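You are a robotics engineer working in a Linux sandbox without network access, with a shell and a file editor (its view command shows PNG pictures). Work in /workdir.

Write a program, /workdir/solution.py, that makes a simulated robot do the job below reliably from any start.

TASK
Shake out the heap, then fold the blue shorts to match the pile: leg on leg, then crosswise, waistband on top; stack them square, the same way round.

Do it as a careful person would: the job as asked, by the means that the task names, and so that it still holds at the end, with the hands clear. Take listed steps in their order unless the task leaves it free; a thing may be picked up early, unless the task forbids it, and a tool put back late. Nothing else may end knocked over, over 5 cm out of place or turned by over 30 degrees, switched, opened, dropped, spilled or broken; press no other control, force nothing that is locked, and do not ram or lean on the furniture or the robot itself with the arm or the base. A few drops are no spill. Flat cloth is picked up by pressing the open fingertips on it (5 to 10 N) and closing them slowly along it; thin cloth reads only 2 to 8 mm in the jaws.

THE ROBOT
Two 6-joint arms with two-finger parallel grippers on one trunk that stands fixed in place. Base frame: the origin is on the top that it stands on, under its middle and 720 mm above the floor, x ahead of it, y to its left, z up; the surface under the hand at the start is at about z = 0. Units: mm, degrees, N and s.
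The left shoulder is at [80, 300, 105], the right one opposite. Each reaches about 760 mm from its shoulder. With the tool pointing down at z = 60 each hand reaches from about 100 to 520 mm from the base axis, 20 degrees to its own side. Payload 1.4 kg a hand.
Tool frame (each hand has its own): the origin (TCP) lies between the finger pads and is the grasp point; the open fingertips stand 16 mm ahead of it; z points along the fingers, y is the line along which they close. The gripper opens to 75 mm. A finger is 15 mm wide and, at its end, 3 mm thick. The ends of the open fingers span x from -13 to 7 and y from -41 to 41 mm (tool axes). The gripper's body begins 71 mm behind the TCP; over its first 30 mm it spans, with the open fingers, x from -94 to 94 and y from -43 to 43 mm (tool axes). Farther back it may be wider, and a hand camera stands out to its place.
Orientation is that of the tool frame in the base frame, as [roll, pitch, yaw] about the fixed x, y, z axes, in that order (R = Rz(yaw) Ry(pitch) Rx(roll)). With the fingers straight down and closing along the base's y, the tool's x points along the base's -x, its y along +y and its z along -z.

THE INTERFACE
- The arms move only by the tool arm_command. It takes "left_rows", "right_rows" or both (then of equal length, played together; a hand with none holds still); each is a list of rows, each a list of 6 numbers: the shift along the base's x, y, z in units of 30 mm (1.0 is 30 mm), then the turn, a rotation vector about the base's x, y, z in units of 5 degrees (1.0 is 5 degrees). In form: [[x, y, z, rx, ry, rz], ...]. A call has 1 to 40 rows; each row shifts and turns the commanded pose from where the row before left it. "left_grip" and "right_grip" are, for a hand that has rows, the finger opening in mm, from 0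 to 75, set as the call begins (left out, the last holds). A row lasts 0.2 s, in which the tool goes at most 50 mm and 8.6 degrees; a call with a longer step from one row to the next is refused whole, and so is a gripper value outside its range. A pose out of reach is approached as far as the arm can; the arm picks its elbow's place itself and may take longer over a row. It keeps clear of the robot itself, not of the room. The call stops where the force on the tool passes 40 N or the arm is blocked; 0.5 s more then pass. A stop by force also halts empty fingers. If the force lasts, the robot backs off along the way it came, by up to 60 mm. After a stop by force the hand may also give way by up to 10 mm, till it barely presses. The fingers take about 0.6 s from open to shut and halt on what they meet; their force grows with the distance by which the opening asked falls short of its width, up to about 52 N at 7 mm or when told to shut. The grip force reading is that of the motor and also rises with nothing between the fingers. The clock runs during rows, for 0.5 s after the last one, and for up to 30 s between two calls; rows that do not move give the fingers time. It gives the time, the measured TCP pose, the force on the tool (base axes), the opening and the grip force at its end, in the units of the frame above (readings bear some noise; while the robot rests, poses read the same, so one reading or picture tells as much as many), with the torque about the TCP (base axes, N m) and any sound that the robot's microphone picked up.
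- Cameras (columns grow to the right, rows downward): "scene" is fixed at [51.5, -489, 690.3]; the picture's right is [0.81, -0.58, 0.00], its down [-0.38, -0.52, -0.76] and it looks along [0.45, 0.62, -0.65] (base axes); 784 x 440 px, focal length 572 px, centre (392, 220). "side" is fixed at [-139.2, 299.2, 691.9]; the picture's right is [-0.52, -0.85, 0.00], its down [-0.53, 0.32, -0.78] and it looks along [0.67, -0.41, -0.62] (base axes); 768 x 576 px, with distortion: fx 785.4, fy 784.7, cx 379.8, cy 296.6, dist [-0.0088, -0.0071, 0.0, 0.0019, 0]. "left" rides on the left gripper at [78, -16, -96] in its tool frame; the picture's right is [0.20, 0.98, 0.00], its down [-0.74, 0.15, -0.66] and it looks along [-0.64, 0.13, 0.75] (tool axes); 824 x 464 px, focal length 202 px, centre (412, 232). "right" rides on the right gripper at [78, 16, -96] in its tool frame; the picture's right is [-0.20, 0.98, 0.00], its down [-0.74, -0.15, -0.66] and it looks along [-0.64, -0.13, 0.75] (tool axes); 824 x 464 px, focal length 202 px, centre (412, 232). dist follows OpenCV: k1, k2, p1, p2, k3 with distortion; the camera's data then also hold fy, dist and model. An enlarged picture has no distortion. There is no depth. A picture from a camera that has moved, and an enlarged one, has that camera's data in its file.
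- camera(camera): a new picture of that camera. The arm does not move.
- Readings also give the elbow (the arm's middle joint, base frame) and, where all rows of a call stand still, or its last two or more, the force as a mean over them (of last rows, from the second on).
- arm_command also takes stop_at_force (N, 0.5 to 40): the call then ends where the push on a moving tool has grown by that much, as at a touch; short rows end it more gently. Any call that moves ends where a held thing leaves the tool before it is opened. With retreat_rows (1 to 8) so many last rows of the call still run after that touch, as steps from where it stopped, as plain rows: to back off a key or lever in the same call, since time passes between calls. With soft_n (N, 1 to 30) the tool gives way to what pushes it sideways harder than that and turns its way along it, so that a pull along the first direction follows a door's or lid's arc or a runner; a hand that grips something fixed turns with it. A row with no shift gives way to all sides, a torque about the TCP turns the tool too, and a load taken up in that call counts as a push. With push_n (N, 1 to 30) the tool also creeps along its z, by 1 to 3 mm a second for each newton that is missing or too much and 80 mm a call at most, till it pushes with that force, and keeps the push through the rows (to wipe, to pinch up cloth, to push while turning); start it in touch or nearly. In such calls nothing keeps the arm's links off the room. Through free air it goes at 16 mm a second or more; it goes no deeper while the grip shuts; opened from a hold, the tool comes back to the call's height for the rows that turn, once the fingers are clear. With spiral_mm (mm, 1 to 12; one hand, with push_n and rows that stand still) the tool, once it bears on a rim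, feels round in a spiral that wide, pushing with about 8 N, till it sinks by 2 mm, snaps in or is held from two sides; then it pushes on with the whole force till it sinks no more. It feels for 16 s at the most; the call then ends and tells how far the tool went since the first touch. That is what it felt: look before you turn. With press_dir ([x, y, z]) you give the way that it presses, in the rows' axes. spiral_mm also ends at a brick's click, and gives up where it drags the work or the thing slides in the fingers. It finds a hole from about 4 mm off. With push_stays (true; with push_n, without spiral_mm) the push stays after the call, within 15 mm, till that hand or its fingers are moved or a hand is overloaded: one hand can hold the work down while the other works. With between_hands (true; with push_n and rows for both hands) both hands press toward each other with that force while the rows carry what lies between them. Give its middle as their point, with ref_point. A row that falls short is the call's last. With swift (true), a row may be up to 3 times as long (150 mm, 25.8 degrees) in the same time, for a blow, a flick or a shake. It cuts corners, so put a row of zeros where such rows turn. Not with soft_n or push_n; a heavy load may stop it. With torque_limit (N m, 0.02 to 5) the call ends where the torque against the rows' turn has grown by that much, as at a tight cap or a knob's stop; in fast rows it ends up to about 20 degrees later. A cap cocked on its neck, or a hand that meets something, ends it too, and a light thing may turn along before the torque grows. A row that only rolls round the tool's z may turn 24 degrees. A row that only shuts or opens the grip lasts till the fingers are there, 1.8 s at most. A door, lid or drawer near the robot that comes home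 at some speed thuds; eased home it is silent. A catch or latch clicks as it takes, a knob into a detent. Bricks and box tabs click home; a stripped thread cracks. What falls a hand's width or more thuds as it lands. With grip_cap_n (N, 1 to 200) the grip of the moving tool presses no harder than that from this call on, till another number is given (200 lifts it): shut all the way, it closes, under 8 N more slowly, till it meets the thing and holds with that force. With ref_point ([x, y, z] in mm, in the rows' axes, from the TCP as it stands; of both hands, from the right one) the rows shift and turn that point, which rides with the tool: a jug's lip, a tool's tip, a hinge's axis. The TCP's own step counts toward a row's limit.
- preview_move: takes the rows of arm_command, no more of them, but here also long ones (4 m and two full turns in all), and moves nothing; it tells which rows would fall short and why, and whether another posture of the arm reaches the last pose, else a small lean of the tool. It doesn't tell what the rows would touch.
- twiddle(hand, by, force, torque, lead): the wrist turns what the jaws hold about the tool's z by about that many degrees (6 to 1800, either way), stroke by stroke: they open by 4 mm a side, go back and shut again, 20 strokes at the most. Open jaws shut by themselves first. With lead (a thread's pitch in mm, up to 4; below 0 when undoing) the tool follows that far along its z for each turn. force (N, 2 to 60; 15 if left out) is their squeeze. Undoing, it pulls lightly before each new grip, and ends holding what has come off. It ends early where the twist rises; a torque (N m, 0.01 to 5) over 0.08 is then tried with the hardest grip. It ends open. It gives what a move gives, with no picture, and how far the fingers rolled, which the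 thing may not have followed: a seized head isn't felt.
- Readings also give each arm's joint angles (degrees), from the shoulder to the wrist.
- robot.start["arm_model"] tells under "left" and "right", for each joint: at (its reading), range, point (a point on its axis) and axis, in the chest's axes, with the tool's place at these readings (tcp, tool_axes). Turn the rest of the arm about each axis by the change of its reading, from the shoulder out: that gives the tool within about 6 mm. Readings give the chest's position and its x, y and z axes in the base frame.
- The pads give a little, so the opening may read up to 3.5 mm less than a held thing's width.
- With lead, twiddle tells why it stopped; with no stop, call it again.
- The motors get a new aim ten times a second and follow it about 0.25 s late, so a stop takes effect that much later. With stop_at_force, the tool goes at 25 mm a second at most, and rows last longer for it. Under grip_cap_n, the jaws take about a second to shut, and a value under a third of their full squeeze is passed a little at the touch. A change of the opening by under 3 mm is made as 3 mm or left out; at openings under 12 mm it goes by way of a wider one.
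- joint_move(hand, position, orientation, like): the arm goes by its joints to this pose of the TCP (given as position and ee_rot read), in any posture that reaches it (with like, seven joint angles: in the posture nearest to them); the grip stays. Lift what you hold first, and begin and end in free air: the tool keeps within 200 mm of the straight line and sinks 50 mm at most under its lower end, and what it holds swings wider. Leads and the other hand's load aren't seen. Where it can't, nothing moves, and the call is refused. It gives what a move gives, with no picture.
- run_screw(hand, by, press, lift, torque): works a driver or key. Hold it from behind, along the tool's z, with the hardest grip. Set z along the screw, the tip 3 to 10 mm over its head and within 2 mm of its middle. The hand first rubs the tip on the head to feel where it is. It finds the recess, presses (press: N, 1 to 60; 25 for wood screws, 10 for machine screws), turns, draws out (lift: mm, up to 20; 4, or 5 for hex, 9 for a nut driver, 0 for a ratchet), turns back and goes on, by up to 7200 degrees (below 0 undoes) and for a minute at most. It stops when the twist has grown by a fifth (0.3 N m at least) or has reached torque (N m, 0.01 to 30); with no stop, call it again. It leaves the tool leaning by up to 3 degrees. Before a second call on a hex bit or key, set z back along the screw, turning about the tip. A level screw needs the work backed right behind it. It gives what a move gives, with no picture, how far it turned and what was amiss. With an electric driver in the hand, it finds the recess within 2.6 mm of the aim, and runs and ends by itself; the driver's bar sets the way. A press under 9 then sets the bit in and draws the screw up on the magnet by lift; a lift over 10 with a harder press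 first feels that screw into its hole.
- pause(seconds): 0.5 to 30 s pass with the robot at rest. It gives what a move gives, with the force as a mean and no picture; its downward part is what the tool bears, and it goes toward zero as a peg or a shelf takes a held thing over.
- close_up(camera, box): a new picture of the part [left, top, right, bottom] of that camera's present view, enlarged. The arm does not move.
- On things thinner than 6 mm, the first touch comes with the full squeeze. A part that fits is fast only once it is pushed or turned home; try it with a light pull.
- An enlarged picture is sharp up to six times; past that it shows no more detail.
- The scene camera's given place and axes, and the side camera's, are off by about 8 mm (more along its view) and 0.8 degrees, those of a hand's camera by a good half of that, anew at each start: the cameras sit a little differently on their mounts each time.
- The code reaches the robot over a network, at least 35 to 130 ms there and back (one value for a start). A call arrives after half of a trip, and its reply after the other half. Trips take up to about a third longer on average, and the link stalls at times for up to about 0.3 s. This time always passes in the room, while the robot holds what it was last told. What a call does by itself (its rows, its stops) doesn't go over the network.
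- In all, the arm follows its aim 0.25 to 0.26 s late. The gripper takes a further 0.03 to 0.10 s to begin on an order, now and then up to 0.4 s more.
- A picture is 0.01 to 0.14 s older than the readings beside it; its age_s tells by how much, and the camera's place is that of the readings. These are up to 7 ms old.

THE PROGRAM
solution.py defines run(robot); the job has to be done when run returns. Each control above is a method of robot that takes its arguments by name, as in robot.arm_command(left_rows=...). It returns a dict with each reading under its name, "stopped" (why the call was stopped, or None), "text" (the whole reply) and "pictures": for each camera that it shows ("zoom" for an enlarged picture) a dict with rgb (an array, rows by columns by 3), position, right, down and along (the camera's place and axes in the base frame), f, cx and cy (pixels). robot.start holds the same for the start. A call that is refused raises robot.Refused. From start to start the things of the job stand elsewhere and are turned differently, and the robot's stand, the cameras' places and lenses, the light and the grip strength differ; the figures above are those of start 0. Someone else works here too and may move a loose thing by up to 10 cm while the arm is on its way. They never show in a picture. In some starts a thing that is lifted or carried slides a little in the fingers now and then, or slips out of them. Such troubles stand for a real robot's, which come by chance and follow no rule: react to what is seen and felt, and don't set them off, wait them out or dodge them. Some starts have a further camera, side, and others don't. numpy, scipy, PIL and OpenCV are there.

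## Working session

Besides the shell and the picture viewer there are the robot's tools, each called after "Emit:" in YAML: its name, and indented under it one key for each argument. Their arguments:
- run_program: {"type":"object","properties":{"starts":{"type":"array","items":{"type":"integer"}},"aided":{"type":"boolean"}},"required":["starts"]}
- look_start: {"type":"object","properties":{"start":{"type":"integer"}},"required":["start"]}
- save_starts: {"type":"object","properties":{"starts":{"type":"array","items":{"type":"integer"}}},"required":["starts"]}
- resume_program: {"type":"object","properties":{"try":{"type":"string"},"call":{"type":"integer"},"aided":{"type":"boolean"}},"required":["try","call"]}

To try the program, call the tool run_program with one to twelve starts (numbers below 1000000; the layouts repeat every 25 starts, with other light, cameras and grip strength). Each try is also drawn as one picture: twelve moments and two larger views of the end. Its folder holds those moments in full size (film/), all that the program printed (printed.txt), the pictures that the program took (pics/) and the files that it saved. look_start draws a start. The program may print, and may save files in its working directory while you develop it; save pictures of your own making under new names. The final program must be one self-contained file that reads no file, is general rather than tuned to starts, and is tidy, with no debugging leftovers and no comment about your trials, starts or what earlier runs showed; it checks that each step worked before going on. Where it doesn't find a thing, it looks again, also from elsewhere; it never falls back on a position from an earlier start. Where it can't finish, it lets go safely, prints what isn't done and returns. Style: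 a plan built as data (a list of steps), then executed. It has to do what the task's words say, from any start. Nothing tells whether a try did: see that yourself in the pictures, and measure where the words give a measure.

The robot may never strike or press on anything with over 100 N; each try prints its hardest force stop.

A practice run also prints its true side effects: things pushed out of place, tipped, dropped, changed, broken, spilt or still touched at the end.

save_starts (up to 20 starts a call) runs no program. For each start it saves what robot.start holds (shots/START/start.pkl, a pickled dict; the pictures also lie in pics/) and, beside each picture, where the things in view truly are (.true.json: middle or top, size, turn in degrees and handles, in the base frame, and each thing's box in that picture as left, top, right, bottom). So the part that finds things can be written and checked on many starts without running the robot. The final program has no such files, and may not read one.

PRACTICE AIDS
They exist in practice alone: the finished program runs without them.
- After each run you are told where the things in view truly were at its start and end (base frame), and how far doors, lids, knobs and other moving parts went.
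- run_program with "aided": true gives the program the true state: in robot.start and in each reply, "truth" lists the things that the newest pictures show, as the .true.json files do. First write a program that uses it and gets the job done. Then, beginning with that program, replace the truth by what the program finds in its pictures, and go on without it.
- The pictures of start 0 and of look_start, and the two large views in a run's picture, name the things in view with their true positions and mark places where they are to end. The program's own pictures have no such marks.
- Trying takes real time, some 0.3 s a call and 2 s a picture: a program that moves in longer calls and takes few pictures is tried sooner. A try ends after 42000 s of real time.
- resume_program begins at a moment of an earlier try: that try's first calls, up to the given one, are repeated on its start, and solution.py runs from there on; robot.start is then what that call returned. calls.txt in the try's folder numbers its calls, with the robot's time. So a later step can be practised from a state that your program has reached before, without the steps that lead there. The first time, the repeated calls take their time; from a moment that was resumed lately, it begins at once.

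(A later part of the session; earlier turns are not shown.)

```bash
cd /workdir; ls; wc -l src/*.py solution.py dev/*.py; tail -30 /tmp/mock/log.txt
```

```text
dev
old
pics
runs
shots
solution.py
src
start0
view
    58 src/a_head.py
   282 src/b_arms.py
   162 src/c_pics.py
   122 src/d_cal.py
    58 src/e_eyes.py
   158 src/f_shapes.py
   119 src/g_hands.py
   155 src/h_job.py
    23 solution.py
    24 dev/ba.py
    39 dev/ba2.py
    46 dev/cal1.py
    34 dev/cal2.py
     3 dev/core.py
    53 dev/data.py
     4 dev/ed.py
    23 dev/exp.py
    10 dev/hov.py
    12 dev/joff.py
    41 dev/kin.py
    28 dev/last.py
    21 dev/looksearch.py
    30 dev/m.py
     9 dev/m2.py
    37 dev/mock.py
    26 dev/mock2.py
    11 dev/pv.py
    93 dev/rig.py
    12 dev/sheet.py
    15 dev/smoke.py
    28 dev/spy.py
    17 dev/survey.py
    18 dev/survey2.py
     8 dev/t.py
    24 dev/tops.py
    16 dev/vis.py
     6 dev/vs.py
    13 dev/wb.py
  1838 total
#84 t=146.4 real=8 cpu=0.02 3  L[193. 103. 102.] F[0 0 0] w4/0 R[ 290. -433.  275.] F[0 0 0] w30/0 n[175 111   0]  fault 0.0 jump 5 q [[-54, 1, 108, 69, 0, -9], [-30, -10, 80, 80, 0, 0]]
#85 t=150.8 real=8 cpu=0.33 19 {'swift': True} L[366. 149. 617.] F[0 0 0] w4/0 R[ 366. -166.  618.] F[0 0 0] w30/0 n[175 111   0]  fault 0.0 jump 12 q [[-27, 1, 30, 47, 1, 6], [32, 0, 30, 50, 6, -43]]
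#86 t=153.0 real=8 cpu=0.02 8 {'swift': True} L[366. 149. 617.] F[0 0 0] w4/0 R[ 366. -166.  618.] F[0 0 0] w30/0 n[175 111   0]  fault 0.0 jump 11 q [[-27, 1, 30, 47, 1, 6], [32, 0, 30, 50, 6, -43]]
#87 t=160.2 real=9 cpu=0.41 33 {'swift': True} L[195. 141.  30.] F[0 0 0] w4/0 R[ 195. -159.   30.] F[0 0 0] w30/0 n[175 111   0]  fault 0.0 jump 20 q [[-48, 1, 126, 54, 0, -7], [45, -2, 129, 54, 0, 4]]
#88 t=161.0 real=9 cpu=0.00 1 {'left_grip': 45} L[195. 141.  30.] F[0 0 0] w45/0 R[ 195. -159.   30.] F[0 0 0] w30/0 n[175 111   0]  fault 0.0 jump 0 q [[-48, 1, 126, 54, 0, -7], [45, -2, 129, 54, 0, 4]]
#89 t=162.4 real=9 cpu=0.03 4  L[195. 141.  95.] F[0 0 0] w45/0 R[ 195. -159.   30.] F[0 0 0] w30/0 n[175 111   0]  fault 0.0 jump 5 q [[-48, -5, 116, 68, 0, -7], [45, -2, 129, 54, 0, 4]]
#90 t=165.6 real=9 cpu=0.06 13 {'left_grip': 75, 'right_grip': 75, 'swift': True} L[251. 180. 486.] F[0 0 0] w75/0 R[ 415. -295.  408.] F[0 0 0] w75/0 n[175 111   0]  fault 13.1 jump 10 q [[-24, -21, 53, 83, -4, -87], [-26, 5, 61, 82, -54, 93]]
pinch 0.0 [[-54.0, -2.0, 133.0, 50.0, -1.0, 35.0], [51.0, -5.0, 136.0, 51.0, 1.0, -38.0]] {0: (array([196., 158.,   0.]), -90, -89), 1: (array([ 196., -174.,    0.]), 90, 89)}
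#91 t=169.6 real=9 cpu=0.52 17 {'left_grip': 40.0, 'right_grip': 40.0, 'swift': True} L[196. 158.  71.] F[0 0 0] w40.0/0 R[ 197. -175.   71.] F[0 0 0] w40.0/0 n[195  -8   0]  fault 0.0 jump 10 q [[-53, -8, 125, 63, 0, 37], [51, -11, 127, 64, 0, -39]]
#92 t=None real=9 cpu=0.00 camera left ([[454, 108, 1], [472, 237, 1], [370, 257, 5], [314, 117, 2], [407, 205, 1]], 0.18, 115.0) ([[454, 108, 1], [472, 237, 1], [370, 257, 5], [314, 117, 2], [407, 205, 1]], 0.18, 115.0) ([[454, 108, 1], [472, 237, 1], [370, 257, 5], [314, 117, 2], [407, 205, 1]], 0.18, 115.0) ([[495, -258, 0], [495, 241, 0], [195, 171, 0], [195, -188, 0], [195, -8, 0]], 0.18, 115.0)
shift 0 0.0
#93 t=None real=9 cpu=0.00 camera right ([[454, 108, 1], [472, 237, 1], [370, 257, 5], [314, 117, 2], [407, 205, 1]], 0.18, 115.0) ([[454, 108, 1], [472, 237, 1], [370, 257, 5], [314, 117, 2], [407, 205, 1]], 0.18, 115.0) ([[454, 108, 1], [472, 237, 1], [370, 257, 5], [314, 117, 2], [407, 205, 1]], 0.18, 115.0) ([[495, -258, 0], [495, 241, 0], [195, 171, 0], [195, -188, 0], [195, -8, 0]], 0.18, 115.0)
shift 1 0.0
#94 t=170.8 real=9 cpu=0.02 3  L[196. 158.  41.] F[0 0 0] w40.0/0 R[ 197. -174.   41.] F[0 0 0] w40.0/0 n[195  -8   0]  fault 0.0 jump 3 q [[-54, -6, 129, 56, 0, 36], [51, -9, 132, 57, 0, -39]]
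#95 t=172.4 real=9 cpu=0.03 5  L[193. 157.   9.] F[0 0 0] w40.0/0 R[ 193. -174.    9.] F[0 0 0] w40.0/0 n[195  -8   0]  fault 0.0 jump 2 q [[-54, -2, 134, 48, 1, 36], [51, -5, 137, 49, -1, -39]]
#96 t=173.2 real=9 cpu=0.00 1 {'left_grip': 0, 'right_grip': 0, 'grip_cap_n': 25} L[193. 157.   9.] F[0 0 0] w4/0 R[ 193. -174.    9.] F[0 0 0] w4/0 n[195  -8   0]  fault 0.0 jump 0 q [[-54, -2, 134, 48, 1, 36], [51, -5, 137, 49, -1, -39]]
#97 t=174.0 real=9 cpu=0.00 1 {'left_grip': 0, 'right_grip': 0, 'grip_cap_n': 200} L[193. 157.   9.] F[0 0 0] w4/0 R[ 193. -174.    9.] F[0 0 0] w4/0 n[195  -8   0]  fault 0.0 jump 0 q [[-54, -2, 134, 48, 1, 36], [51, -5, 137, 49, -1, -39]]
TRY 7 {0: (1.5, 40, 4, array([-3.4, -0.7, -7.1])), 1: (1.5, 40, 4, array([-3.7,  1.1, -6.7]))}
#98 t=175.2 real=9 cpu=0.03 3  L[193. 158.  59.] F[0 0 0] w4/0 R[ 193. -174.   59.] F[0 0 0] w4/0 n[195  -8   0]  fault 0.0 jump 5 q [[-54, -8, 127, 60, 0, 36], [52, -11, 129, 61, 0, -38]]
#99 t=178.8 real=10 cpu=0.21 15 {'swift': True} L[385. 312. 574.] F[0 0 0] w4/0 R[387. -98. 572.] F[0 0 0] w4/0 n[195  -8   0]  fault 2.1 jump 12 q [[-11, 0, 30, 73, -11, 111], [42, 7, 30, 61, 8, -93]]
#100 t=180.0 real=10 cpu=0.04 3  L[385. 331. 574.] F[0 0 0] w4/0 R[ 386. -118.  573.] F[0 0 0] w4/0 n[195  -8   0]  fault 2.7 jump 3 q [[-7, 0, 30, 74, -12, 115], [40, 6, 29, 64, 9, -96]]
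#101 t=181.4 real=10 cpu=0.03 4  L[385. 350. 574.] F[0 0 0] w4/0 R[ 386. -137.  573.] F[0 0 0] w4/0 n[195  -8   0]  fault 4.8 jump 7 q [[-3, 0, 30, 74, -10, 115], [37, 5, 29, 68, 9, -110]]
#102 t=182.8 real=10 cpu=0.03 4  L[385. 369. 574.] F[0 0 0] w4/0 R[ 386. -156.  573.] F[0 0 0] w4/0 n[195  -8   0]  fault 4.9 jump 1 q [[0, 1, 30, 73, -10, 115], [35, 4, 29, 69, 10, -110]]
#103 t=184.2 real=10 cpu=0.03 4  L[385. 388. 574.] F[0 0 0] w4/0 R[ 385. -175.  574.] F[0 0 0] w4/0 n[195  -8   0]  fault 4.9 jump 1 q [[3, 1, 30, 72, -11, 115], [33, 3, 29, 70, 11, -110]]
#104 t=187.2 real=10 cpu=0.03 12 {'swift': True} L[385. 388. 574.] F[0 0 0] w4/0 R[ 385. -175.  574.] F[0 0 0] w4/0 n[195  -8   0]  fault 4.9 jump 9 q [[3, 1, 30, 72, -11, 115], [33, 3, 29, 70, 11, -110]]
span 561 561
#105 t=194.6 real=10 cpu=0.39 34 {'swift': True} L[179. 400.  29.] F[0 0 0] w4/0 R[ 176. -175.   30.] F[0 0 0] w4/0 n[195  -8   0]  fault 5.3 jump 15 q [[26, -9, 136, 68, 2, 97], [56, -9, 136, 56, -1, -39]]
#106 t=195.4 real=10 cpu=0.00 1 {'left_grip': 45, 'right_grip': 45} L[179. 400.  29.] F[0 0 0] w45/0 R[ 176. -175.   30.] F[0 0 0] w45/0 n[195  -8   0]  fault 0.0 jump 0 q [[26, -9, 136, 68, 2, 97], [56, -9, 136, 56, -1, -39]]
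#107 t=197.0 real=10 cpu=0.05 5  L[176. 398.  95.] F[0 0 0] w45/0 R[ 175. -176.   95.] F[0 0 0] w45/0 n[195  -8   0]  fault 0.0 jump 6 q [[24, -25, 131, 77, 0, 88], [56, -16, 125, 70, 0, -38]]
#108 t=201.0 real=10 cpu=0.06 17 {'left_grip': 75, 'right_grip': 75, 'swift': True} L[251. 180. 486.] F[0 0 0] w75/0 R[ 415. -295.  408.] F[0 0 0] w75/0 n[195  -8   0]  fault 13.1 jump 13 q [[-24, -21, 53, 83, -4, -87], [-26, 5, 61, 82, -54, 93]]
```

```bash
cd /workdir; cat src/a_head.py src/b_arms.py src/c_pics.py
```

```text
"""Shake out a heap of shorts, fold them like those on the pile and stack them there.

Lengths are in mm and angles in degrees, in the robot's base frame. Hands are numbered:
0 is the left one and 1 the right one.
"""
import itertools
import re
from dataclasses import dataclass, replace

import cv2
import numpy as np
from scipy.spatial.distance import cdist
from scipy.spatial.transform import Rotation

HANDS = ("left", "right")
UP = np.array([0.0, 0.0, 1.0])


class Trouble(Exception):
    """A step did not work."""


def unit(v):
    v = np.asarray(v, float)
    return v / np.maximum(np.linalg.norm(v, axis=-1, keepdims=True), 1e-9)


def norm(v):
    return np.linalg.norm(v, axis=-1)


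def wrap(angle):
    return (angle + 180) % 360 - 180


def heading(v):
    return np.degrees(np.arctan2(v[..., 1], v[..., 0]))


def along(angle):
    return np.stack([np.cos(np.radians(angle)), np.sin(np.radians(angle))], -1)


def at(point, z):
    return np.array([point[0], point[1], z], float)


def spin(axis, angle):
    """Rotation matrices about the x (0), y (1) or z (2) axis."""
    c, s = np.cos(np.radians(angle)), np.sin(np.radians(angle))
    i, j = (axis + 1) % 3, (axis + 2) % 3
    turn = np.zeros(np.shape(angle) + (3, 3))
    turn[..., axis, axis] = 1
    turn[..., i, i] = turn[..., j, j] = c
    turn[..., j, i], turn[..., i, j] = s, -s
    return turn


# ---------------------------------------------------------------------------- the arms' geometry

BASES = np.array([[60.0, 300.0, 105.0], [60.0, -300.0, 105.0]])
JOINT_LOW = np.array([-145.0, -84.0, 30.0, -20.0, -55.0, -115.0])
JOINT_HIGH = np.array([145.0, 114.0, 170.0, 85.0, 55.0, 115.0])
JOINT_SPRING = np.radians([80.0, 80.0, 80.0, 10.0, 10.0, 10.0]) * 1000  # N mm a degree
FINGERTIP = 16.0
PARKED = np.array([[30, -10, 80, 80, 0, 0], [-30, -10, 80, 80, 0, 0]], float)
# Balls that wrap an arm: twelve along its links, then those of the hand in tool axes.
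HAND_BALLS = np.array([[[-40, 30, -75], [-40, -30, -75], [-25, 30, -35], [-25, -30, -35],
                        [0, 30, 5], [0, -30, 5], [25, -8 * side, -90], [78, -16 * side, -96],
                        [-75, 0, -90]] for side in (1, -1)], float)
BALL_RADII = np.array([45, 45, 35, 35, 58, 60, 48, 35, 40, 35, 42, 35,
                       35, 35, 20, 20, 10, 10, 12, 22, 20], float)
OFF_THE_TABLE = [4, 8, 9, 12, 13, 19, 20]


def skeleton(q):
    """Fingertip places, tool axes and ball centres for joint angles of shape (..., 2, 6)."""
    axes = spin(2, q[..., 0])
    shoulder = BASES + 20 * axes[..., 0]
    elbow = shoulder + 264 * (axes @ spin(1, q[..., 1]))[..., 2]
    wrist = elbow + 252.25 * (axes @ spin(1, q[..., 1] + q[..., 2] - 13.76))[..., 2]
    axes = axes @ spin(1, q[..., 1:4].sum(-1))
    knuckle = wrist + 74 * axes[..., 2]
    motor = knuckle - 50 * axes[..., 0]
    axes = axes @ spin(0, q[..., 4]) @ spin(2, q[..., 5])
    tcp = knuckle + 166.2 * axes[..., 2] + 43.95 * axes[..., 0]
    links = [0 * tcp + BASES - 70 * UP]
    links += [shoulder + (elbow - shoulder) * t for t in (0, 1 / 3, 2 / 3)]
    links += [elbow + (wrist - elbow) * t for t in (0, 0.25, 0.5, 0.75, 1)]
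    links += [knuckle, motor, knuckle + 50 * axes[..., 2]]
    hand = tcp[..., None, :] + HAND_BALLS @ np.swapaxes(axes, -1, -2)
    return tcp + FINGERTIP * axes[..., 2], axes, np.concatenate([np.stack(links, -2), hand], -2)


class Body:
    """The arms as they truly stand, their joints being off from the readings by these errors.

    The readings are zeroed so that they nearly give the hands' true places in the home posture.
    """

    def __init__(self, home, errors=0.0):
        self.home, self.errors = home, errors
        self.shift = 0.85 * (skeleton(home)[0] - skeleton(home + errors)[0])

    def __call__(self, q):
        tips, axes, balls = skeleton(q + self.errors)
        return tips + self.shift, axes, balls + self.shift[..., None, :]


def facing(axes):
    """The way a hand faces, away from its camera, once it is swung to point straight down."""
    return np.degrees(np.arctan2(-axes[..., 1, 0] - axes[..., 0, 1],
                                 axes[..., 1, 1] - axes[..., 0, 0]))


@dataclass
class Aim:
    """A place for the fingertips, and how the hand should stand there as far as it can."""
    point: np.ndarray
    yaw: float             # the way it faces; the jaws close across that
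    level: float = 0.0     # 1 where the jaws may slant no more than the lean asks
    lean: tuple = (0, 0)   # the level part of the way that the fingers point


class Planner:
    """Finds joint angles for both arms that keep clear of the robot, the table and the pile."""

    def __init__(self, body):
        self.body = body
        # Middle, radius and height of what stands on the table; at first the arms' own plates.
        self.bumps = [(base[:2], 110, 25) for base in BASES]

    def misfit(self, q, aims, near):
        """What is wrong with postures (n, 2, 6): the faults, and what is only less good."""
        tips, axes, balls = self.body(q)
        apart = norm(balls[:, 0, 3:, None] - balls[:, 1, None, 3:])
        apart -= BALL_RADII[3:, None] + BALL_RADII[3:]
        own = norm(balls[:, :, 9:, None] - balls[:, :, None, :4])
        own -= BALL_RADII[9:, None] + BALL_RADII[:4]
        pole = norm(balls[..., :2]) - BALL_RADII
        out = ((balls[:, :, 9] - BASES)[..., :2] * along(q[..., 0])).sum(-1)
        body = balls[:, :, OFF_THE_TABLE]
        height = body[..., 2] - BALL_RADII[OFF_THE_TABLE]
        for middle, radius, top in self.bumps:
            height = height - top * np.clip((radius + 60 - norm(body[..., :2] - middle)) / 60, 0, 1)
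        hinges = [3 * (JOINT_LOW - q), 3 * (q - JOINT_HIGH), 0.3 * (38 - apart.min(1)),
                  0.3 * (38 - apart.min(2)), 0.3 * (38 - own.min(3)), 0.3 * (90 - pole),
                  75 - out, 0.5 * (16 - height)]
        faults = [np.maximum(h, 0).reshape(len(q), -1) for h in hinges]
        wishes = []
        for h in (0, 1):
            aim = aims.get(h)
            wishes.append((q[:, h] - near[h]) * (0.01 if aim else 0.1))
            if aim:
                slant = axes[:, h, None, :, 1] @ at(aim.lean, -1)
                faults += [tips[:, h] - aim.point, 40 * aim.level * slant]
                wishes += [2.5 * (axes[:, h, :, 2] - unit(at(aim.lean, -1))), q[:, h, 4:5] / 50,
                           (1.2 + 4 * aim.level) * (along(facing(axes[:, h])) - along(aim.yaw))]
        return np.hstack(faults), np.hstack(wishes)

    def solve(self, q, aims, near=None, rounds=8):
        """The best posture for the aims, from q on; a hand with no aim stays at near."""
        near = q if near is None else near
        probes = np.vstack([np.zeros(12), 0.02 * np.eye(12)]).reshape(13, 2, 6)
        for _ in range(rounds):
            r = np.hstack(self.misfit(q + probes, aims, near))
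            slope = (r[1:] - r[0]) / 0.02
            steps = [np.linalg.solve(slope @ slope.T + d * np.eye(12), -slope @ r[0])
                     for d in (0.001, 0.005, 0.03, 0.3, 5.0)]
            trials = q + np.reshape(steps, (-1, 2, 6))
            mend = np.linalg.solve(slope @ slope.T + 0.3 * np.eye(12), slope)
            mended = trials - (np.hstack(self.misfit(trials, aims, near)) @ mend.T).reshape(-1, 2, 6)
            trials = np.concatenate([trials, mended, [q]])
            costs = (np.hstack(self.misfit(trials, aims, near)) ** 2).sum(1)
            q = trials[costs.argmin()]
            if costs[-1] - costs.min() < 0.003:
                break
        return q

    def cost(self, q, aims):
        faults, wishes = self.misfit(q[None], aims, q)
        return (faults ** 2).sum(), (wishes ** 2).sum()

    def afresh(self, q, aims, tilt=0.0):
        """Like solve, but from where each aimed hand would stand alone, tilted outward so far."""
        guess = q.copy()
        for h, aim in aims.items():
            out, alone = aim.point[:2] - BASES[h, :2], PARKED.copy()
            far = np.clip(norm(out), 200, 600)
            roll = np.clip(wrap(heading(out) - aim.yaw), -110, 110)
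            alone[h] = [heading(out), far / 6 - 25, 130 - far / 7, 70, 0, roll]
            lean = np.add(aim.lean, np.tan(np.radians(tilt)) * unit(out))
            guess[h] = self.solve(alone, {h: replace(aim, lean=lean)})[h]
        return self.solve(guess, aims, rounds=25)


# ---------------------------------------------------------------------------- moving the arms

def eased(length, step):
    """Fractions of a way, one for each row, that start and end gently."""
    count = int(np.ceil(1.3 * length / step)) + 1
    t = np.arange(1, count + 1) / count
    return 0.4 * t + 0.6 * t * t * (3 - 2 * t)


class Arms:
    """Plays joint paths as rows, and makes up for the give in the joints."""

    def __init__(self, robot):
        self.robot, self.reading = robot, robot.start
        self.q = self.measured()      # where the arms are meant to be
        self.bias = np.zeros((2, 6))  # what is added to that in the commands
        self.planner = Planner(Body(self.q))

    @property
    def body(self):
        return self.planner.body

    def measured(self):
        angles = np.array([self.reading[name + "_joint angles"] for name in HANDS])
        angles = np.delete(angles, 2, axis=1) - [0, 0, 0, 0, 90, 0]
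        return angles * [[-1, 1, 1, 1, -1, -1], [1, 1, 1, 1, 1, 1]]

    def tips(self):
        return self.body(self.measured())[0]

    def width(self, h):
        return self.reading[HANDS[h] + "_grip_width"]

    def strain(self):
        return max(norm(self.reading[name + "_wrist_force"]) for name in HANDS)

    def aim(self, h):
        tips, axes, _ = self.body(self.q)
        return Aim(tips[h], facing(axes[h]))

    @staticmethod
    def rows(path):
        tips, axes, _ = skeleton(np.array(path))
        shifts = np.diff(tips - FINGERTIP * axes[..., 2], axis=0)
        turns = Rotation.from_matrix((axes[1:] @ np.swapaxes(axes[:-1], -1, -2)).reshape(-1, 3, 3))
        return np.dstack([shifts / 30, turns.as_rotvec(degrees=True).reshape(-1, 2, 3) / 5])

    @staticmethod
    def size(rows):
        """How long rows are, 1 being the longest plain row."""
        return np.maximum(norm(rows[..., :3]) / 1.63, norm(rows[..., 3:]) / 1.68).max(-1)

    def play(self, path, grips=None, bias=None, swift=False, **options):
        """Goes through the postures, one a row, while the bias fades to the one given."""
        bias = self.bias if bias is None else bias
        sent = [self.q + self.bias]
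        for i, q in enumerate(path):
            q, last = q + self.bias + (bias - self.bias) * (i + 1) / len(path), sent[-1]
            parts = int(self.size(self.rows([last, q]))[0] / (2.7 if swift else 0.9)) + 1
            sent += [last + (q - last) * (k + 1) / parts for k in range(parts)]
        self.q, self.bias, stops = path[-1], bias, 0
        while len(sent) > 1:
            rows = self.rows(sent[:41])
            call = {name + "_rows": rows[:, h].tolist() for h, name in enumerate(HANDS)}
            call.update({HANDS[h] + "_grip": width for h, width in (grips or {}).items()})
            if self.size(rows).max() > 1:
                call["swift"] = True
            self.reading = self.robot.arm_command(**call, **options)
            short = [int(n) for n in re.findall(r"row (\d+)", self.reading["text"])]
            sent = sent[max(1, min(short, default=len(rows))):]
            if self.reading["stopped"]:
                stops += 1
                if stops > 2 or "blocked" not in self.reading["stopped"] or self.strain() > 15:
                    self.q, self.bias = self.measured(), np.zeros((2, 6))
                    raise Trouble(f"the arms were stopped ({self.reading['stopped']})")
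                # An arm that only trailed too far behind is led on from where it has got to.
                sent = [*np.linspace(self.measured(), sent[0], 5), *sent[1:]]

    def wait(self, rows=1, grips=None, **options):
        self.play([self.q] * rows, grips, **options)

    def travel(self, goal, grips=None, clear=130):
        """Takes empty hands to a posture, keeping the fingertips high on the way."""
        start = self.q
        fine = [start + (goal - start) * t for t in np.linspace(0, 1, 21)]
        ends = self.body(np.array([start, goal]))[0]
        path = []
        for t in eased(self.size(self.rows(fine)).sum(), 2.0)[:-1]:
            q = start + (goal - start) * t
            tips, axes, _ = self.body(q)
            least = np.minimum(clear, (ends[..., 2] + 1.5 * norm((tips - ends)[..., :2])).min(0))
            aims = {h: Aim(at(tips[h], least[h]), facing(axes[h]), lean=axes[h, :2, 2])
                    for h in (0, 1) if tips[h, 2] < least[h] - 1}
            path.append(self.planner.solve(q, aims))
        self.play(path + [goal], grips, np.zeros((2, 6)), swift=True)

    def route(self, stops, step, q=None):
        """Postures that take the fingertips straight from stop to stop, each {hand: Aim}."""
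        q = near = self.q if q is None else q
        tips, axes, _ = self.body(q)
        hands = list(stops[0])
        first = {h: replace(stops[0][h], point=tips[h], yaw=facing(axes[h])) for h in hands}
        table = np.array([[np.r_[s[h].point, s[h].yaw, s[h].level, s[h].lean] for h in hands]
                          for s in [first] + stops])
        table[..., 3] = np.unwrap(table[..., 3], period=360, axis=0)
        legs = np.diff(table, axis=0)
        marks = np.r_[0, np.cumsum((norm(legs[..., :3]) + abs(legs[..., 3])).max(1) + 1e-6)]
        path = []
        for mark in eased(marks[-1], step) * marks[-1]:
            row = np.apply_along_axis(lambda v: np.interp(mark, marks, v), 0, table)
            aims = {h: Aim(v[:3], v[3], v[4] ** 4, v[5:]) for h, v in zip(hands, row)}
            near = np.array([q[h] if h in aims else near[h] for h in (0, 1)])
            q = self.planner.solve(q, aims, near)
            path.append(q)
        return path

    def carry(self, stops, step=40, grips=None, keep_bias=False):
        bias = self.bias.copy()
        if not keep_bias:
            bias[list(stops[0])] = 0
        self.play(self.route(stops, step), grips, bias, swift=step > 40)

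    def settle(self, hands, within=2.5, tries=3):
        """Leads the commands on until the hands have got to where they are meant to be."""
        for _ in range(tries):
            lag = self.q - self.measured()
            off = norm(self.tips() - self.body(self.q)[0]) + abs(lag[:, 3:5]).max(1)
            late = [h for h in hands if off[h] > within + 1]
            if not late or self.strain() > 12:
                return
            bias = self.bias.copy()
            bias[late] = np.clip(bias + lag, -6, 6)[late]
            self.play([self.q], bias=bias)

    def press(self, aims, force):
        """Sets the fingertips down, leading each joint on by what gives a push straight down."""
        path = self.route([aims], 15)
        nudged = path[-1] + np.eye(6)[:, None, :] * 0.1
        rise = (self.body(nudged)[0] - self.body(path[-1])[0])[..., 2].T / np.radians(0.1)
        bias = self.bias.copy()
        bias[list(aims)] -= (force * rise / JOINT_SPRING)[list(aims)]
        self.play(path + path[-1:], bias=bias)


# ---------------------------------------------------------------------------- pictures

def blueness(rgb):
    rgb = rgb.astype(np.float32) + 8
    return np.log(2 * rgb[..., 2] / (rgb[..., 0] + rgb[..., 1]))


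def blurred(layer, cells):
    return cv2.GaussianBlur(layer.astype(np.float32), (0, 0), cells)


def disc(radius):
    size = 2 * int(round(radius)) + 1
    return cv2.getStructuringElement(cv2.MORPH_ELLIPSE, (size, size))


def grown(mask, radius):
    """A mask grown by so many cells, or shrunk if they are fewer than none."""
    change = cv2.dilate if radius > 0 else cv2.erode
    return change(mask.astype(np.uint8), disc(abs(radius))) > 0


class Grid:
    """Square cells on the table around a middle; rows run along the heading given."""

    def __init__(self, middle, half, cell, angle=0.0):
        self.middle, self.cell = np.asarray(middle, float)[:2], cell
        self.axes = np.array([along(angle), along(angle + 90)])
        self.half = (np.ones(2) * half / cell).astype(int)
        self.shape = tuple(2 * self.half + 1)
        self.points = self.place(np.stack(np.indices(self.shape), -1))

    def place(self, cells):
        return self.middle + (cells - self.half) * self.cell @ self.axes

    def cells(self, points):
        return (np.asarray(points)[..., :2] - self.middle) @ self.axes.T / self.cell + self.half

    def raised(self, z):
        return np.dstack([self.points, np.zeros(self.shape) + z])

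    def read(self, layer, points):
        cells = np.clip(np.rint(self.cells(points)).astype(int), 0, 2 * self.half)
        return layer[cells[..., 0], cells[..., 1]]

    def outline(self, mask):
        """Points 2 mm apart, anticlockwise round the largest patch."""
        found, _ = cv2.findContours(mask.astype(np.uint8), cv2.RETR_EXTERNAL, cv2.CHAIN_APPROX_NONE)
        line = self.place(max(found, key=cv2.contourArea)[:, 0, ::-1])
        line = (np.roll(line, 1, 0) + 2 * line + np.roll(line, -1, 0)) / 4
        way = np.r_[0, np.cumsum(norm(np.diff(line, axis=0)))]
        return np.stack([np.interp(np.arange(0, way[-1], 2), way, v) for v in line.T], 1)


class Picture:
    """A picture from a hand's camera, with that camera's place, axes (as columns) and lens."""

    def __init__(self, data, h, q, home):
        self.h, self.q, self.home = h, q, home
        self.rgb = np.ascontiguousarray(data["rgb"], np.uint8)
        self.place = np.array(data["position"], float)
        self.axes = np.array([data["right"], data["down"], data["along"]], float).T
        self.focus, self.centre = data["f"], np.array([data["cx"], data["cy"]], float)
        blue, red = blueness(self.rgb[::4, ::4]).ravel(), self.rgb[::4, ::4, 0].ravel()
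        warm = blue <= max(-0.12, blue.min())
        wood = warm & (red >= np.percentile(red[warm], 75))
        self.wood_blue, self.wood_red = np.median(blue[wood]), np.median(red[wood])
        tips, axes, balls = skeleton(q)
        self.mount = (self.place - tips[h]) @ axes[h], axes[h].T @ self.axes
        self.errors = np.zeros(12)
        self.clear = np.ones(self.rgb.shape[:2], np.uint8)  # 0 where an arm is in the way
        for ball in [*balls[h, :4], *balls[1 - h, :9]]:
            depth = (ball - self.place) @ self.axes[:, 2]
            if depth > 80:
                middle = tuple(int(v) for v in self.pixels(ball))
                cv2.circle(self.clear, middle, int(self.focus * 55 / depth), 0, -1)

    def camera(self, errors):
        """The camera's place and axes, given the errors of six joints, its seat and its turn."""
        tips, axes, _ = Body(self.home, errors[..., None, :6])(self.q)
        tip, tool = tips[..., self.h, :], axes[..., self.h, :, :]
        turn = Rotation.from_rotvec(errors[..., 9:], degrees=True).as_matrix()
        seat = (tool * (self.mount[0] + errors[..., None, 6:9])).sum(-1)
        return tip + seat, tool @ turn @ self.mount[1]

    def corrected(self, errors):
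        self.errors, (self.place, self.axes) = errors, self.camera(errors)
        return self

    def pixels(self, points):
        seen = (points - self.place) @ self.axes
        return self.centre + self.focus * seen[..., :2] / np.maximum(seen[..., 2:], 1e-2)

    def rays(self, pixels):
        """Directions in the camera's own axes."""
        flat = (pixels - self.centre) / self.focus
        return unit(np.concatenate([flat, np.ones_like(flat[..., :1])], -1))

    def sample(self, points):
        """The colours in which points appear, and which of them are in view."""
        uv = self.pixels(points).astype(np.float32)
        inside = cv2.remap(self.clear, uv, None, cv2.INTER_NEAREST) > 0
        return cv2.remap(self.rgb, uv, None, cv2.INTER_LINEAR, None, cv2.BORDER_REPLICATE), inside

    def sort(self, points):
        """1 where points appear on blue cloth, -1 where on wood, 0 where hidden or unseen."""
        rgb, inside = self.sample(points)
        rgb = cv2.GaussianBlur(rgb, (0, 0), 0.7)
        blue = blueness(rgb) - self.wood_blue
        cloth = grown(grown(blue > 0.43, -1), 2) & (blue > 0.3)
        wood = grown((blue < 0.15) & (rgb[..., 0] > 0.42 * self.wood_red), 1) & ~cloth
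        return (1.0 * cloth - wood).astype(np.float32) * inside

    def lines(self, points):
        """How much a raster of points, 1 mm apart, looks like thin dark lines on the cloth."""
        shade = blurred(np.log(self.sample(points)[0][..., 1:].sum(-1) + 10), 1)
        dark = cv2.morphologyEx(shade, cv2.MORPH_BLACKHAT, disc(4))
        return np.minimum(dark, 0.1) * grown(self.sort(points) > 0, -3)


class View:
    """Cloth at one height, as from above: it is where no picture shows wood."""

    def __init__(self, grid, pictures, z=3.0, barred=False):
        self.grid, self.pictures, self.z = grid, pictures, z
        votes = np.array([picture.sort(grid.raised(z)) for picture in pictures])
        self.sorts = np.where(votes.min(0) < 0, -1, votes.max(0)).astype(np.float32)
        blue = grown(grown((self.sorts > 0) & ~np.array(barred), -2), 2)
        count, labels, stats, _ = cv2.connectedComponentsWithStats(blue.astype(np.uint8))
        if count < 2 or stats[1:, 4].max() * grid.cell ** 2 < 8000:
            raise Trouble("no blue cloth is in view")
        self.cloth = grown(labels == 1 + stats[1:, 4].argmax(), 2) & (self.sorts > 0)
        self.points = grid.points[self.cloth]
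        self.area = len(self.points) * grid.cell ** 2
        self.outline = grid.outline(self.cloth)

    def corners(self):
        """Tip, outward direction and angle of each corner of the outline."""
        line = self.outline
        before, after = (unit(np.roll(line, k, 0) - line) for k in (11, -11))
        angles = (heading(before) - heading(after)) % 360
        sharpest = np.min([np.roll(angles, k) for k in range(-9, 10)], 0)
        free = self.grid.read(grown(self.sorts < 0, 5), line)
        return [(line[i], along(heading(after[i]) + angles[i] / 2 + 180), angles[i])
                for i in np.flatnonzero((angles <= sharpest) & (angles < 135) & free)]

    def lines(self, grid):
        return np.max([picture.lines(grid.raised(self.z)) for picture in self.pictures], 0)

    def creases(self, points):
        """How strongly the cloth's colour changes at these points, as at an edge or a fold."""
        low, high = points.reshape(-1, 2).min(0), points.reshape(-1, 2).max(0)
        fine = Grid((low + high) / 2, (high - low) / 2 + 10, 1.0)
        layers = []
        for picture in self.pictures:
            rgb, seen = picture.sample(fine.raised(self.z))
            shade = blurred(np.log(rgb[..., 1:].sum(-1) + 10), 1)
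            change = cv2.morphologyEx(shade, cv2.MORPH_GRADIENT, disc(2))
            layers.append(change * grown(seen, -4))
        return fine.read(np.max(layers, 0), points)
```

```bash
cd /workdir; cat src/h_job.py
```

```text
# ---------------------------------------------------------------------------- the job

FOLD = (274.0, 232.0)  # from the waistband's edge to the crosswise fold: outside, and at the crotch
# Ways, as (x, z), to lay hanging shorts down: stretched out, or with a pleat to keep the hems near.
STRETCHED = [(330, 190), (250, 70), (200, 14)]
PLEATED = [(360, 335), (275, 320), (285, 280), (380, 195), (205, 25), (175, 14)]


class Job:
    """The steps of the job. Each ends with a look at the shorts, to see that it worked."""

    def __init__(self, robot):
        self.arms = Arms(robot)
        self.eyes = Eyes(robot, self.arms)
        self.hands = Hands(self.arms, self.eyes)
        self.pile = self.desk = self.grid = self.barred = self.view = None

    def survey(self):
        pictures = self.eyes.survey()
        self.pile, overlap = fit(View(Grid((250, -100), (500, 700), 3.0), pictures, 40), FOLDED)
        log("pile", self.pile, overlap)
        middle = self.pile.place([136, 145])
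        self.arms.planner.bumps[2:] = [(middle, 180, 45)]
        self.desk = Frame(np.array([0, middle[1] + 410]), 0)
        self.far = middle[0] + 210
        self.grid = Grid(self.desk.place([400, 0]), (340, 360), 2.0)
        self.barred = grown(filled(self.grid, self.pile.place(FOLDED)), 14)
        self.see(pictures[-2:])

    def see(self, pictures):
        line = View(self.grid, pictures, barred=self.barred).outline
        box = np.array([at(point, z) for point in line[::5] for z in (0, 40)])
        self.view = View(self.grid, [self.eyes.enlarged(p, box) for p in pictures],
                         barred=self.barred)

    def look(self):
        self.see(self.eyes.look(LOOKS[0]))

    def shake_and_lay(self, span, way):
        """Shakes the shorts and lays them down along a way; gives their span between the hands."""
        hands, y = self.hands, self.desk.origin[1]
        hands.carry([hands.both([330, self.arms.tips()[:, 1].mean(), 300],
                                (hands.span() + span) / 2), hands.both([400, y, 570], span)], 60)
        while hands.span() > span - 25 and span < 560:
            span += 40
            hands.carry([hands.both([400, y, 570], span)])
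        hands.shake(hands.both([400, y, 570], span), 3, (50, 0, -90))
        taut = hands.span()
        log("span", round(span), round(taut))
        hands.carry([hands.both([x, y, z], taut + 12) for x, z in [(620, 470), (480, 380), *way]], 45)
        return taut

    def lay_down(self):
        """Lays down what a hand still holds, with the held place toward the robot."""
        hands, tips = self.hands, self.arms.tips()
        hands.held = {h: place for h, place in hands.held.items() if self.arms.width(h) > 0.8}
        if hands.held:
            y = self.desk.origin[1] + sum(120 * (2 * h - 1) for h in hands.held)
            span = hands.span() if len(hands.held) == 2 else 300
            hands.twist = {0: -130, 1: -50}
            top = hands.both([380, y, 620], span)
            hands.carry([hands.both(at(tips.mean(0), max(300, tips[0, 2])), span), top], 50)
            hands.shake(top, 2, (50, 0, -90))
            way = [(600, 500), (480, 400), *PLEATED[:-2], (230, 50), (195, 14)]
            hands.carry([hands.both([x, y, z], span) for x, z in way], 45)
        hands.release()

    def shake_out(self):
        hands = self.hands
        (corner, outward), (pleat, forth) = heap_holds(self.view)
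        self.draw("heap", [corner, pleat])  # log
        hands.pinch(self.view, {0: Pinch(pleat - 12 * forth, heading(forth), 38,
                                         lean=-0.35 * forth)}, lift=9)
        aside = self.arms.aim(0).point + at(40 * along(heading(forth) - 50), 0)
        hands.carry([{0: replace(self.arms.aim(0), point=aside, lean=(0, -0.4))}], 30)
        hands.pinch(self.view, {1: Pinch(corner - 18 * outward, heading(outward), 50,
                                         lean=-0.3 * outward)})
        # The pleat is held double: turned like this, its loose end points away from the shorts.
        hands.twist = {0: self.V["face"] - 90, 1: np.clip(wrap(self.arms.aim(1).yaw), -60, 60) - 90}
        self.shake_and_lay(290, STRETCHED)
        left = self.arms.aim(0)
        hands.carry([{0: replace(left, point=left.point + [0, -self.V["peel"], 0])}])
        hands.release()
        self.look()

    def spread(self, ends):
        pinches = {}
        for h, (tip, way) in enumerate(ends):
            pinches[h] = Pinch(Frame(tip, way).place([8 - 16 * h, 10]), way, 40)
        self.hands.pinch(self.view, pinches)
        taut = self.shake_and_lay(self.hands.span() + 70, PLEATED)
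        self.hands.release()
        self.look()
        return taut

    def fold_lengthwise(self):
        hands = self.hands
        middle, clearness = waist_middle(self.view, *waist_corners(self.view, self.desk))
        left, right = self.desk.place(inner_hem_corners(self.view, self.desk))
        self.draw("MI", [middle, left, right])  # log
        hands.pinch(self.view, {
            0: Pinch(middle + [55, 0], 0, 60, 120, least=3.5),
            1: Pinch((left + right) / 2 - [24, 0], heading(left - right + [0, 60]) - 90, 75, 70,
                     least=3.5)})
        self.eyes.take(1)  # log
        tips, y, span = self.arms.tips(), self.desk.origin[1] + 25, 400
        top = hands.both([390, y, 390], span)
        hands.carry([hands.both([370, tips[:, 1].mean(), 200], hands.span() + 50,
                                heading(tips[0] - tips[1]) % 360 - 25),
                     hands.both([380, y, 330], span - 35, 120), top], 50)
        hands.shake(top, 2, (30, 0, -60))
        log("span", round(hands.span()))
        span = min(span, hands.span() + 12)
        for c in (0, 1): self.eyes.take(c)  # log
        lane = Frame(self.desk.place([np.clip(self.far - 320, 215, 250), -25]), 12)
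        hands.carry([hands.both(at(lane.place([x, 0]), z), span, 102, (0.8, 0.1))
                     for x, z in [(390, 300), (390, 150), (90, 100), (0, 14)]], 45)
        hands.release(25, [(-35, -7, 8)] * 2)
        self.look()

    def fold_onto_pile(self):
        hands, pile = self.hands, self.pile
        shorts, overlap = fit(self.view, HALVED, [-78])
        cloth = shorts.local(self.view.points)
        fold = np.add(FOLD, self.V["skew"])
        outer, inner = (cloth[abs(cloth[:, 0] - x) < 10, 1] for x in fold)
        ends = shorts.place(np.c_[fold, [outer.max() - 28, inner.min() + 38]])
        log("halved", round(shorts.angle), round(overlap, 2), cloth.min(0), cloth.max(0))
        self.draw(f"half{overlap * 100:.0f}", ends, [shorts.place(HALVED)])  # log
        if overlap < 0.82:
            raise Trouble("the legs do not lie on each other")
        # The fingers on the waistband's side stand still, so that its layers stay together.
        hands.pinch(self.view, {h: Pinch(ends[h], shorts.angle + 80, 75, roll, least=3.0,
                                         drift=-40 * along(shorts.angle - 10))
                                for h, roll in enumerate((-106, -144))})
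        grips = shorts.local(np.array([hands.held[0], hands.held[1]]))
        log("grips", grips.round().tolist())
        (length, side), span = grips.mean(0) + [0, -3], norm(grips[0] - grips[1])
        angle = heading(grips[0] - grips[1]) + 3

        def over_pile(ahead, z):
            return hands.both(at(pile.place([ahead, side]), z), span, pile.angle + angle)

        first = next(s for s in range(-15, 200, 5)
                     if norm(pile.place([s - 15, grips[1, 1]]) - BASES[1, :2]) > 178)
        hands.carry([hands.both(at(ends.mean(0), 340), span, shorts.angle + angle + 10),
                     hands.both(at(self.desk.place([300, -240]), length + 115), span, pile.angle + 70),
                     over_pile(first + 10, length + 95)], 45)
        hands.carry([over_pile(first, length + 50), over_pile(length - 45, 105),
                     over_pile(length, 66)], 30)
        self.arms.settle((0, 1), 3, 2)
        log("placed", pile.local(self.arms.tips()).round().tolist(), self.arms.tips()[:, 2].round())
        hands.release(30, [at(reach * along(pile.angle), 22) for reach in (self.V["brush"], 25)])
```

```bash
cd /workdir; cat src/g_hands.py; cat solution.py
```

```text
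# ---------------------------------------------------------------------------- handling cloth

@dataclass
class Pinch:
    point: np.ndarray
    ridge: float           # heading of the ridge that the jaws are to raise
    opening: float
    roll: float = 0.0      # by how much the wrist will have to roll afterwards
    lean: tuple = (0, 0)
    drift: tuple = (0, 0)  # how far the hand moves while the jaws shut
    least: float = 1.5     # what the jaws read at least when they have all the layers


def moved(aims, shift):
    return {h: replace(aim, point=aim.point + shift) for h, aim in aims.items()}


def drawn_back(aims, height):
    return {h: replace(aim, point=aim.point - height * at(aim.lean, -1)) for h, aim in aims.items()}


class Hands:
    """Pinches, carries, shakes and lets go of cloth."""

    def __init__(self, arms, eyes):
        self.arms, self.eyes, self.planner = arms, eyes, arms.planner
        self.held = {}   # for each hand that holds cloth, where in the view it took it
        self.last = None  # where the cloth was last let go
        self.twist = {}  # each hand's yaw against the line from the right hand to the left one

    def stance(self, pinches, z):
        """The cost, the posture and the aims of the best way to make these pinches."""
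        kept = {h: self.arms.aim(h) for h in self.held if h not in pinches}
        rest = np.array([self.arms.q[h] if h in kept else PARKED[h] for h in (0, 1)])
        ways = []
        for tilt, *flips in itertools.product((0, 35), *[(0, 180)] * len(pinches)):
            aims = {h: Aim(at(p.point, z), wrap(p.ridge + flip), 1, p.lean)
                    for (h, p), flip in zip(pinches.items(), flips)}
            q = self.planner.solve(self.planner.afresh(rest, aims, tilt), {**aims, **kept}, rest)
            faults, wishes = self.planner.cost(q, aims)
            rolls = sum((max(0, abs(q[h, 5] + p.roll) - 90) / 15) ** 2 for h, p in pinches.items())
            ways.append((5 * faults + wishes + rolls, q, aims, kept))
        return min(ways, key=lambda way: way[0])

    def pinch(self, view, pinches, lift=40):
        arms = self.arms
        cost, q, aims, kept = self.stance(pinches, view.z - 3)
        log("pinch", round(cost, 1), q.round().tolist(), {h: (a.point.round(), round(a.yaw), round(facing(arms.body(q)[1][h]))) for h, a in aims.items()})
        if cost > 150:
            raise Trouble("the cloth is out of reach")
        arms.travel(self.planner.solve(q, {**kept, **drawn_back(aims, 55)}),
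                    {h: float(p.opening) for h, p in pinches.items()})
        for h, p in pinches.items():
            change = changed(self.eyes.take(h), view, p.point)
            log("shift", h, round(float(change), 2))
            if change > 0.9:
                raise Trouble("the cloth no longer lies where it was seen")
        arms.carry([{**kept, **drawn_back(aims, 25)}], 25, keep_bias=True)
        arms.settle(aims, 2, 2)
        thin = aims
        for force in (7, 4, 4):
            arms.press(thin, force)
            self.shut({h: pinches[h] for h in thin}, aims)
            log("TRY", force, {h: (pinches[h].least, round(pinches[h].opening), arms.width(h), arms.tips()[h] - aims[h].point) for h in thin})
            thin = {h: aims[h] for h in thin if arms.width(h) < pinches[h].least}
            if not thin:
                break
            arms.wait(1, {h: float(pinches[h].opening) for h in thin})
        self.held.update({h: arms.tips()[h, :2] for h in aims})
        if thin:
            self.release()
            raise Trouble("the jaws did not catch all of the cloth")
        lifted = {h: replace(aims[h], point=at(self.held[h], view.z + lift)) for h in aims}
        self.twist = {h: arms.aim(h).yaw - heading(np.subtract(*arms.tips())) for h in (0, 1)}
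        self.carry([{**kept, **lifted}], 30)

    def shut(self, pinches, aims):
        """Shuts the jaws slowly along the cloth, then squeezes it."""
        arms, grips = self.arms, dict.fromkeys(pinches, 0)
        goal = {h: replace(aims[h], point=aims[h].point + at(p.drift, 0))
                for h, p in pinches.items() if np.any(p.drift)}
        arms.play(arms.route([goal], 5) if goal else [arms.q], grips, grip_cap_n=25)
        arms.wait(1, grips, grip_cap_n=200)

    def check(self):
        for h in self.held:
            if not 0.8 < self.arms.width(h) < 40:
                raise Trouble(f"the {HANDS[h]} hand holds no cloth")

    def carry(self, stops, step=40):
        self.arms.carry(stops, step)
        self.check()

    def span(self):
        return norm(np.subtract(*self.arms.tips()))

    def both(self, middle, span, angle=90.0, lean=(0, 0)):
        """Aims for both hands, the left one lying at that heading from the right one."""
        half = at(along(angle) * span / 2, 0)
        return {h: Aim(middle + side * half, self.twist[h] + angle, lean=lean)
                for h, side in enumerate((1, -1))}

    def shake(self, aims, times, stroke):
        top = self.arms.q
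        low = self.planner.solve(top, moved(aims, stroke), rounds=15)
        self.arms.play([low, low, top, top] * times, swift=True)
        self.check()

    def release(self, opening=45, strokes=None):
        """Opens the jaws and lifts them, after a stroke that smooths out what they gathered."""
        aims, self.held = {h: self.arms.aim(h) for h in self.held}, {}
        if aims:
            self.last = np.mean([aim.point[:2] for aim in aims.values()], 0)
            self.arms.wait(1, dict.fromkeys(aims, opening))
            for h, stroke in enumerate(strokes or []):
                aims[h].point = aims[h].point + stroke
            self.arms.carry([aims, moved(aims, 65 * UP)], keep_bias=True)


import sys; sys.path.insert(0,'/workdir/dev')
from exp import *
STARTS=[150,151,153,154,157,161,162,164,166,168,171,173]
def run(robot):
    k=STARTS.index(start_no()); j=Exp(robot)
    j.V=dict(face=[-45,-70][k%2],peel=[40,80][k//2%2],skew=[(0,0),(0,0),(-6,10)][k%3],brush=[0,15][k//6]); log('VARIANT',j.V)
    def attempt(f,*a):
        try: return f(*a) or 1
        except Trouble as t: log('TROUBLE',t); print(t); j.lay_down(); j.look(); j.draw('after'); return 0
    def regain(name):
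        for n in range(3):
            if j.arms.reading['time_s']>290: return
            try: ends=waistband_ends(j.view,j.hands.last)
            except Trouble as t: log('TROUBLE',t); j.draw(name); return
            j.draw(name,[e[0] for e in ends])
            if attempt(j.spread,ends)>295: return True
    j.survey(); attempt(j.shake_out)
    ends=waist_corners(j.view,j.desk); j.draw('first',ends)
    if not(attempt(j.spread,[(p,-90) for p in ends])>295 or regain('again')): return
    if not(attempt(j.fold_lengthwise) and attempt(j.fold_onto_pile)): regain('again'); j.draw('again'); return
    v=j.end(); v.z=46
    if attempt(j.hands.pinch,v,{0:Pinch(j.oc()[2:4,:2].mean(0)+[16,-8],-45,45)}):
        attempt(j.lay_down); j.look(); regain('re'); j.draw('re')
```

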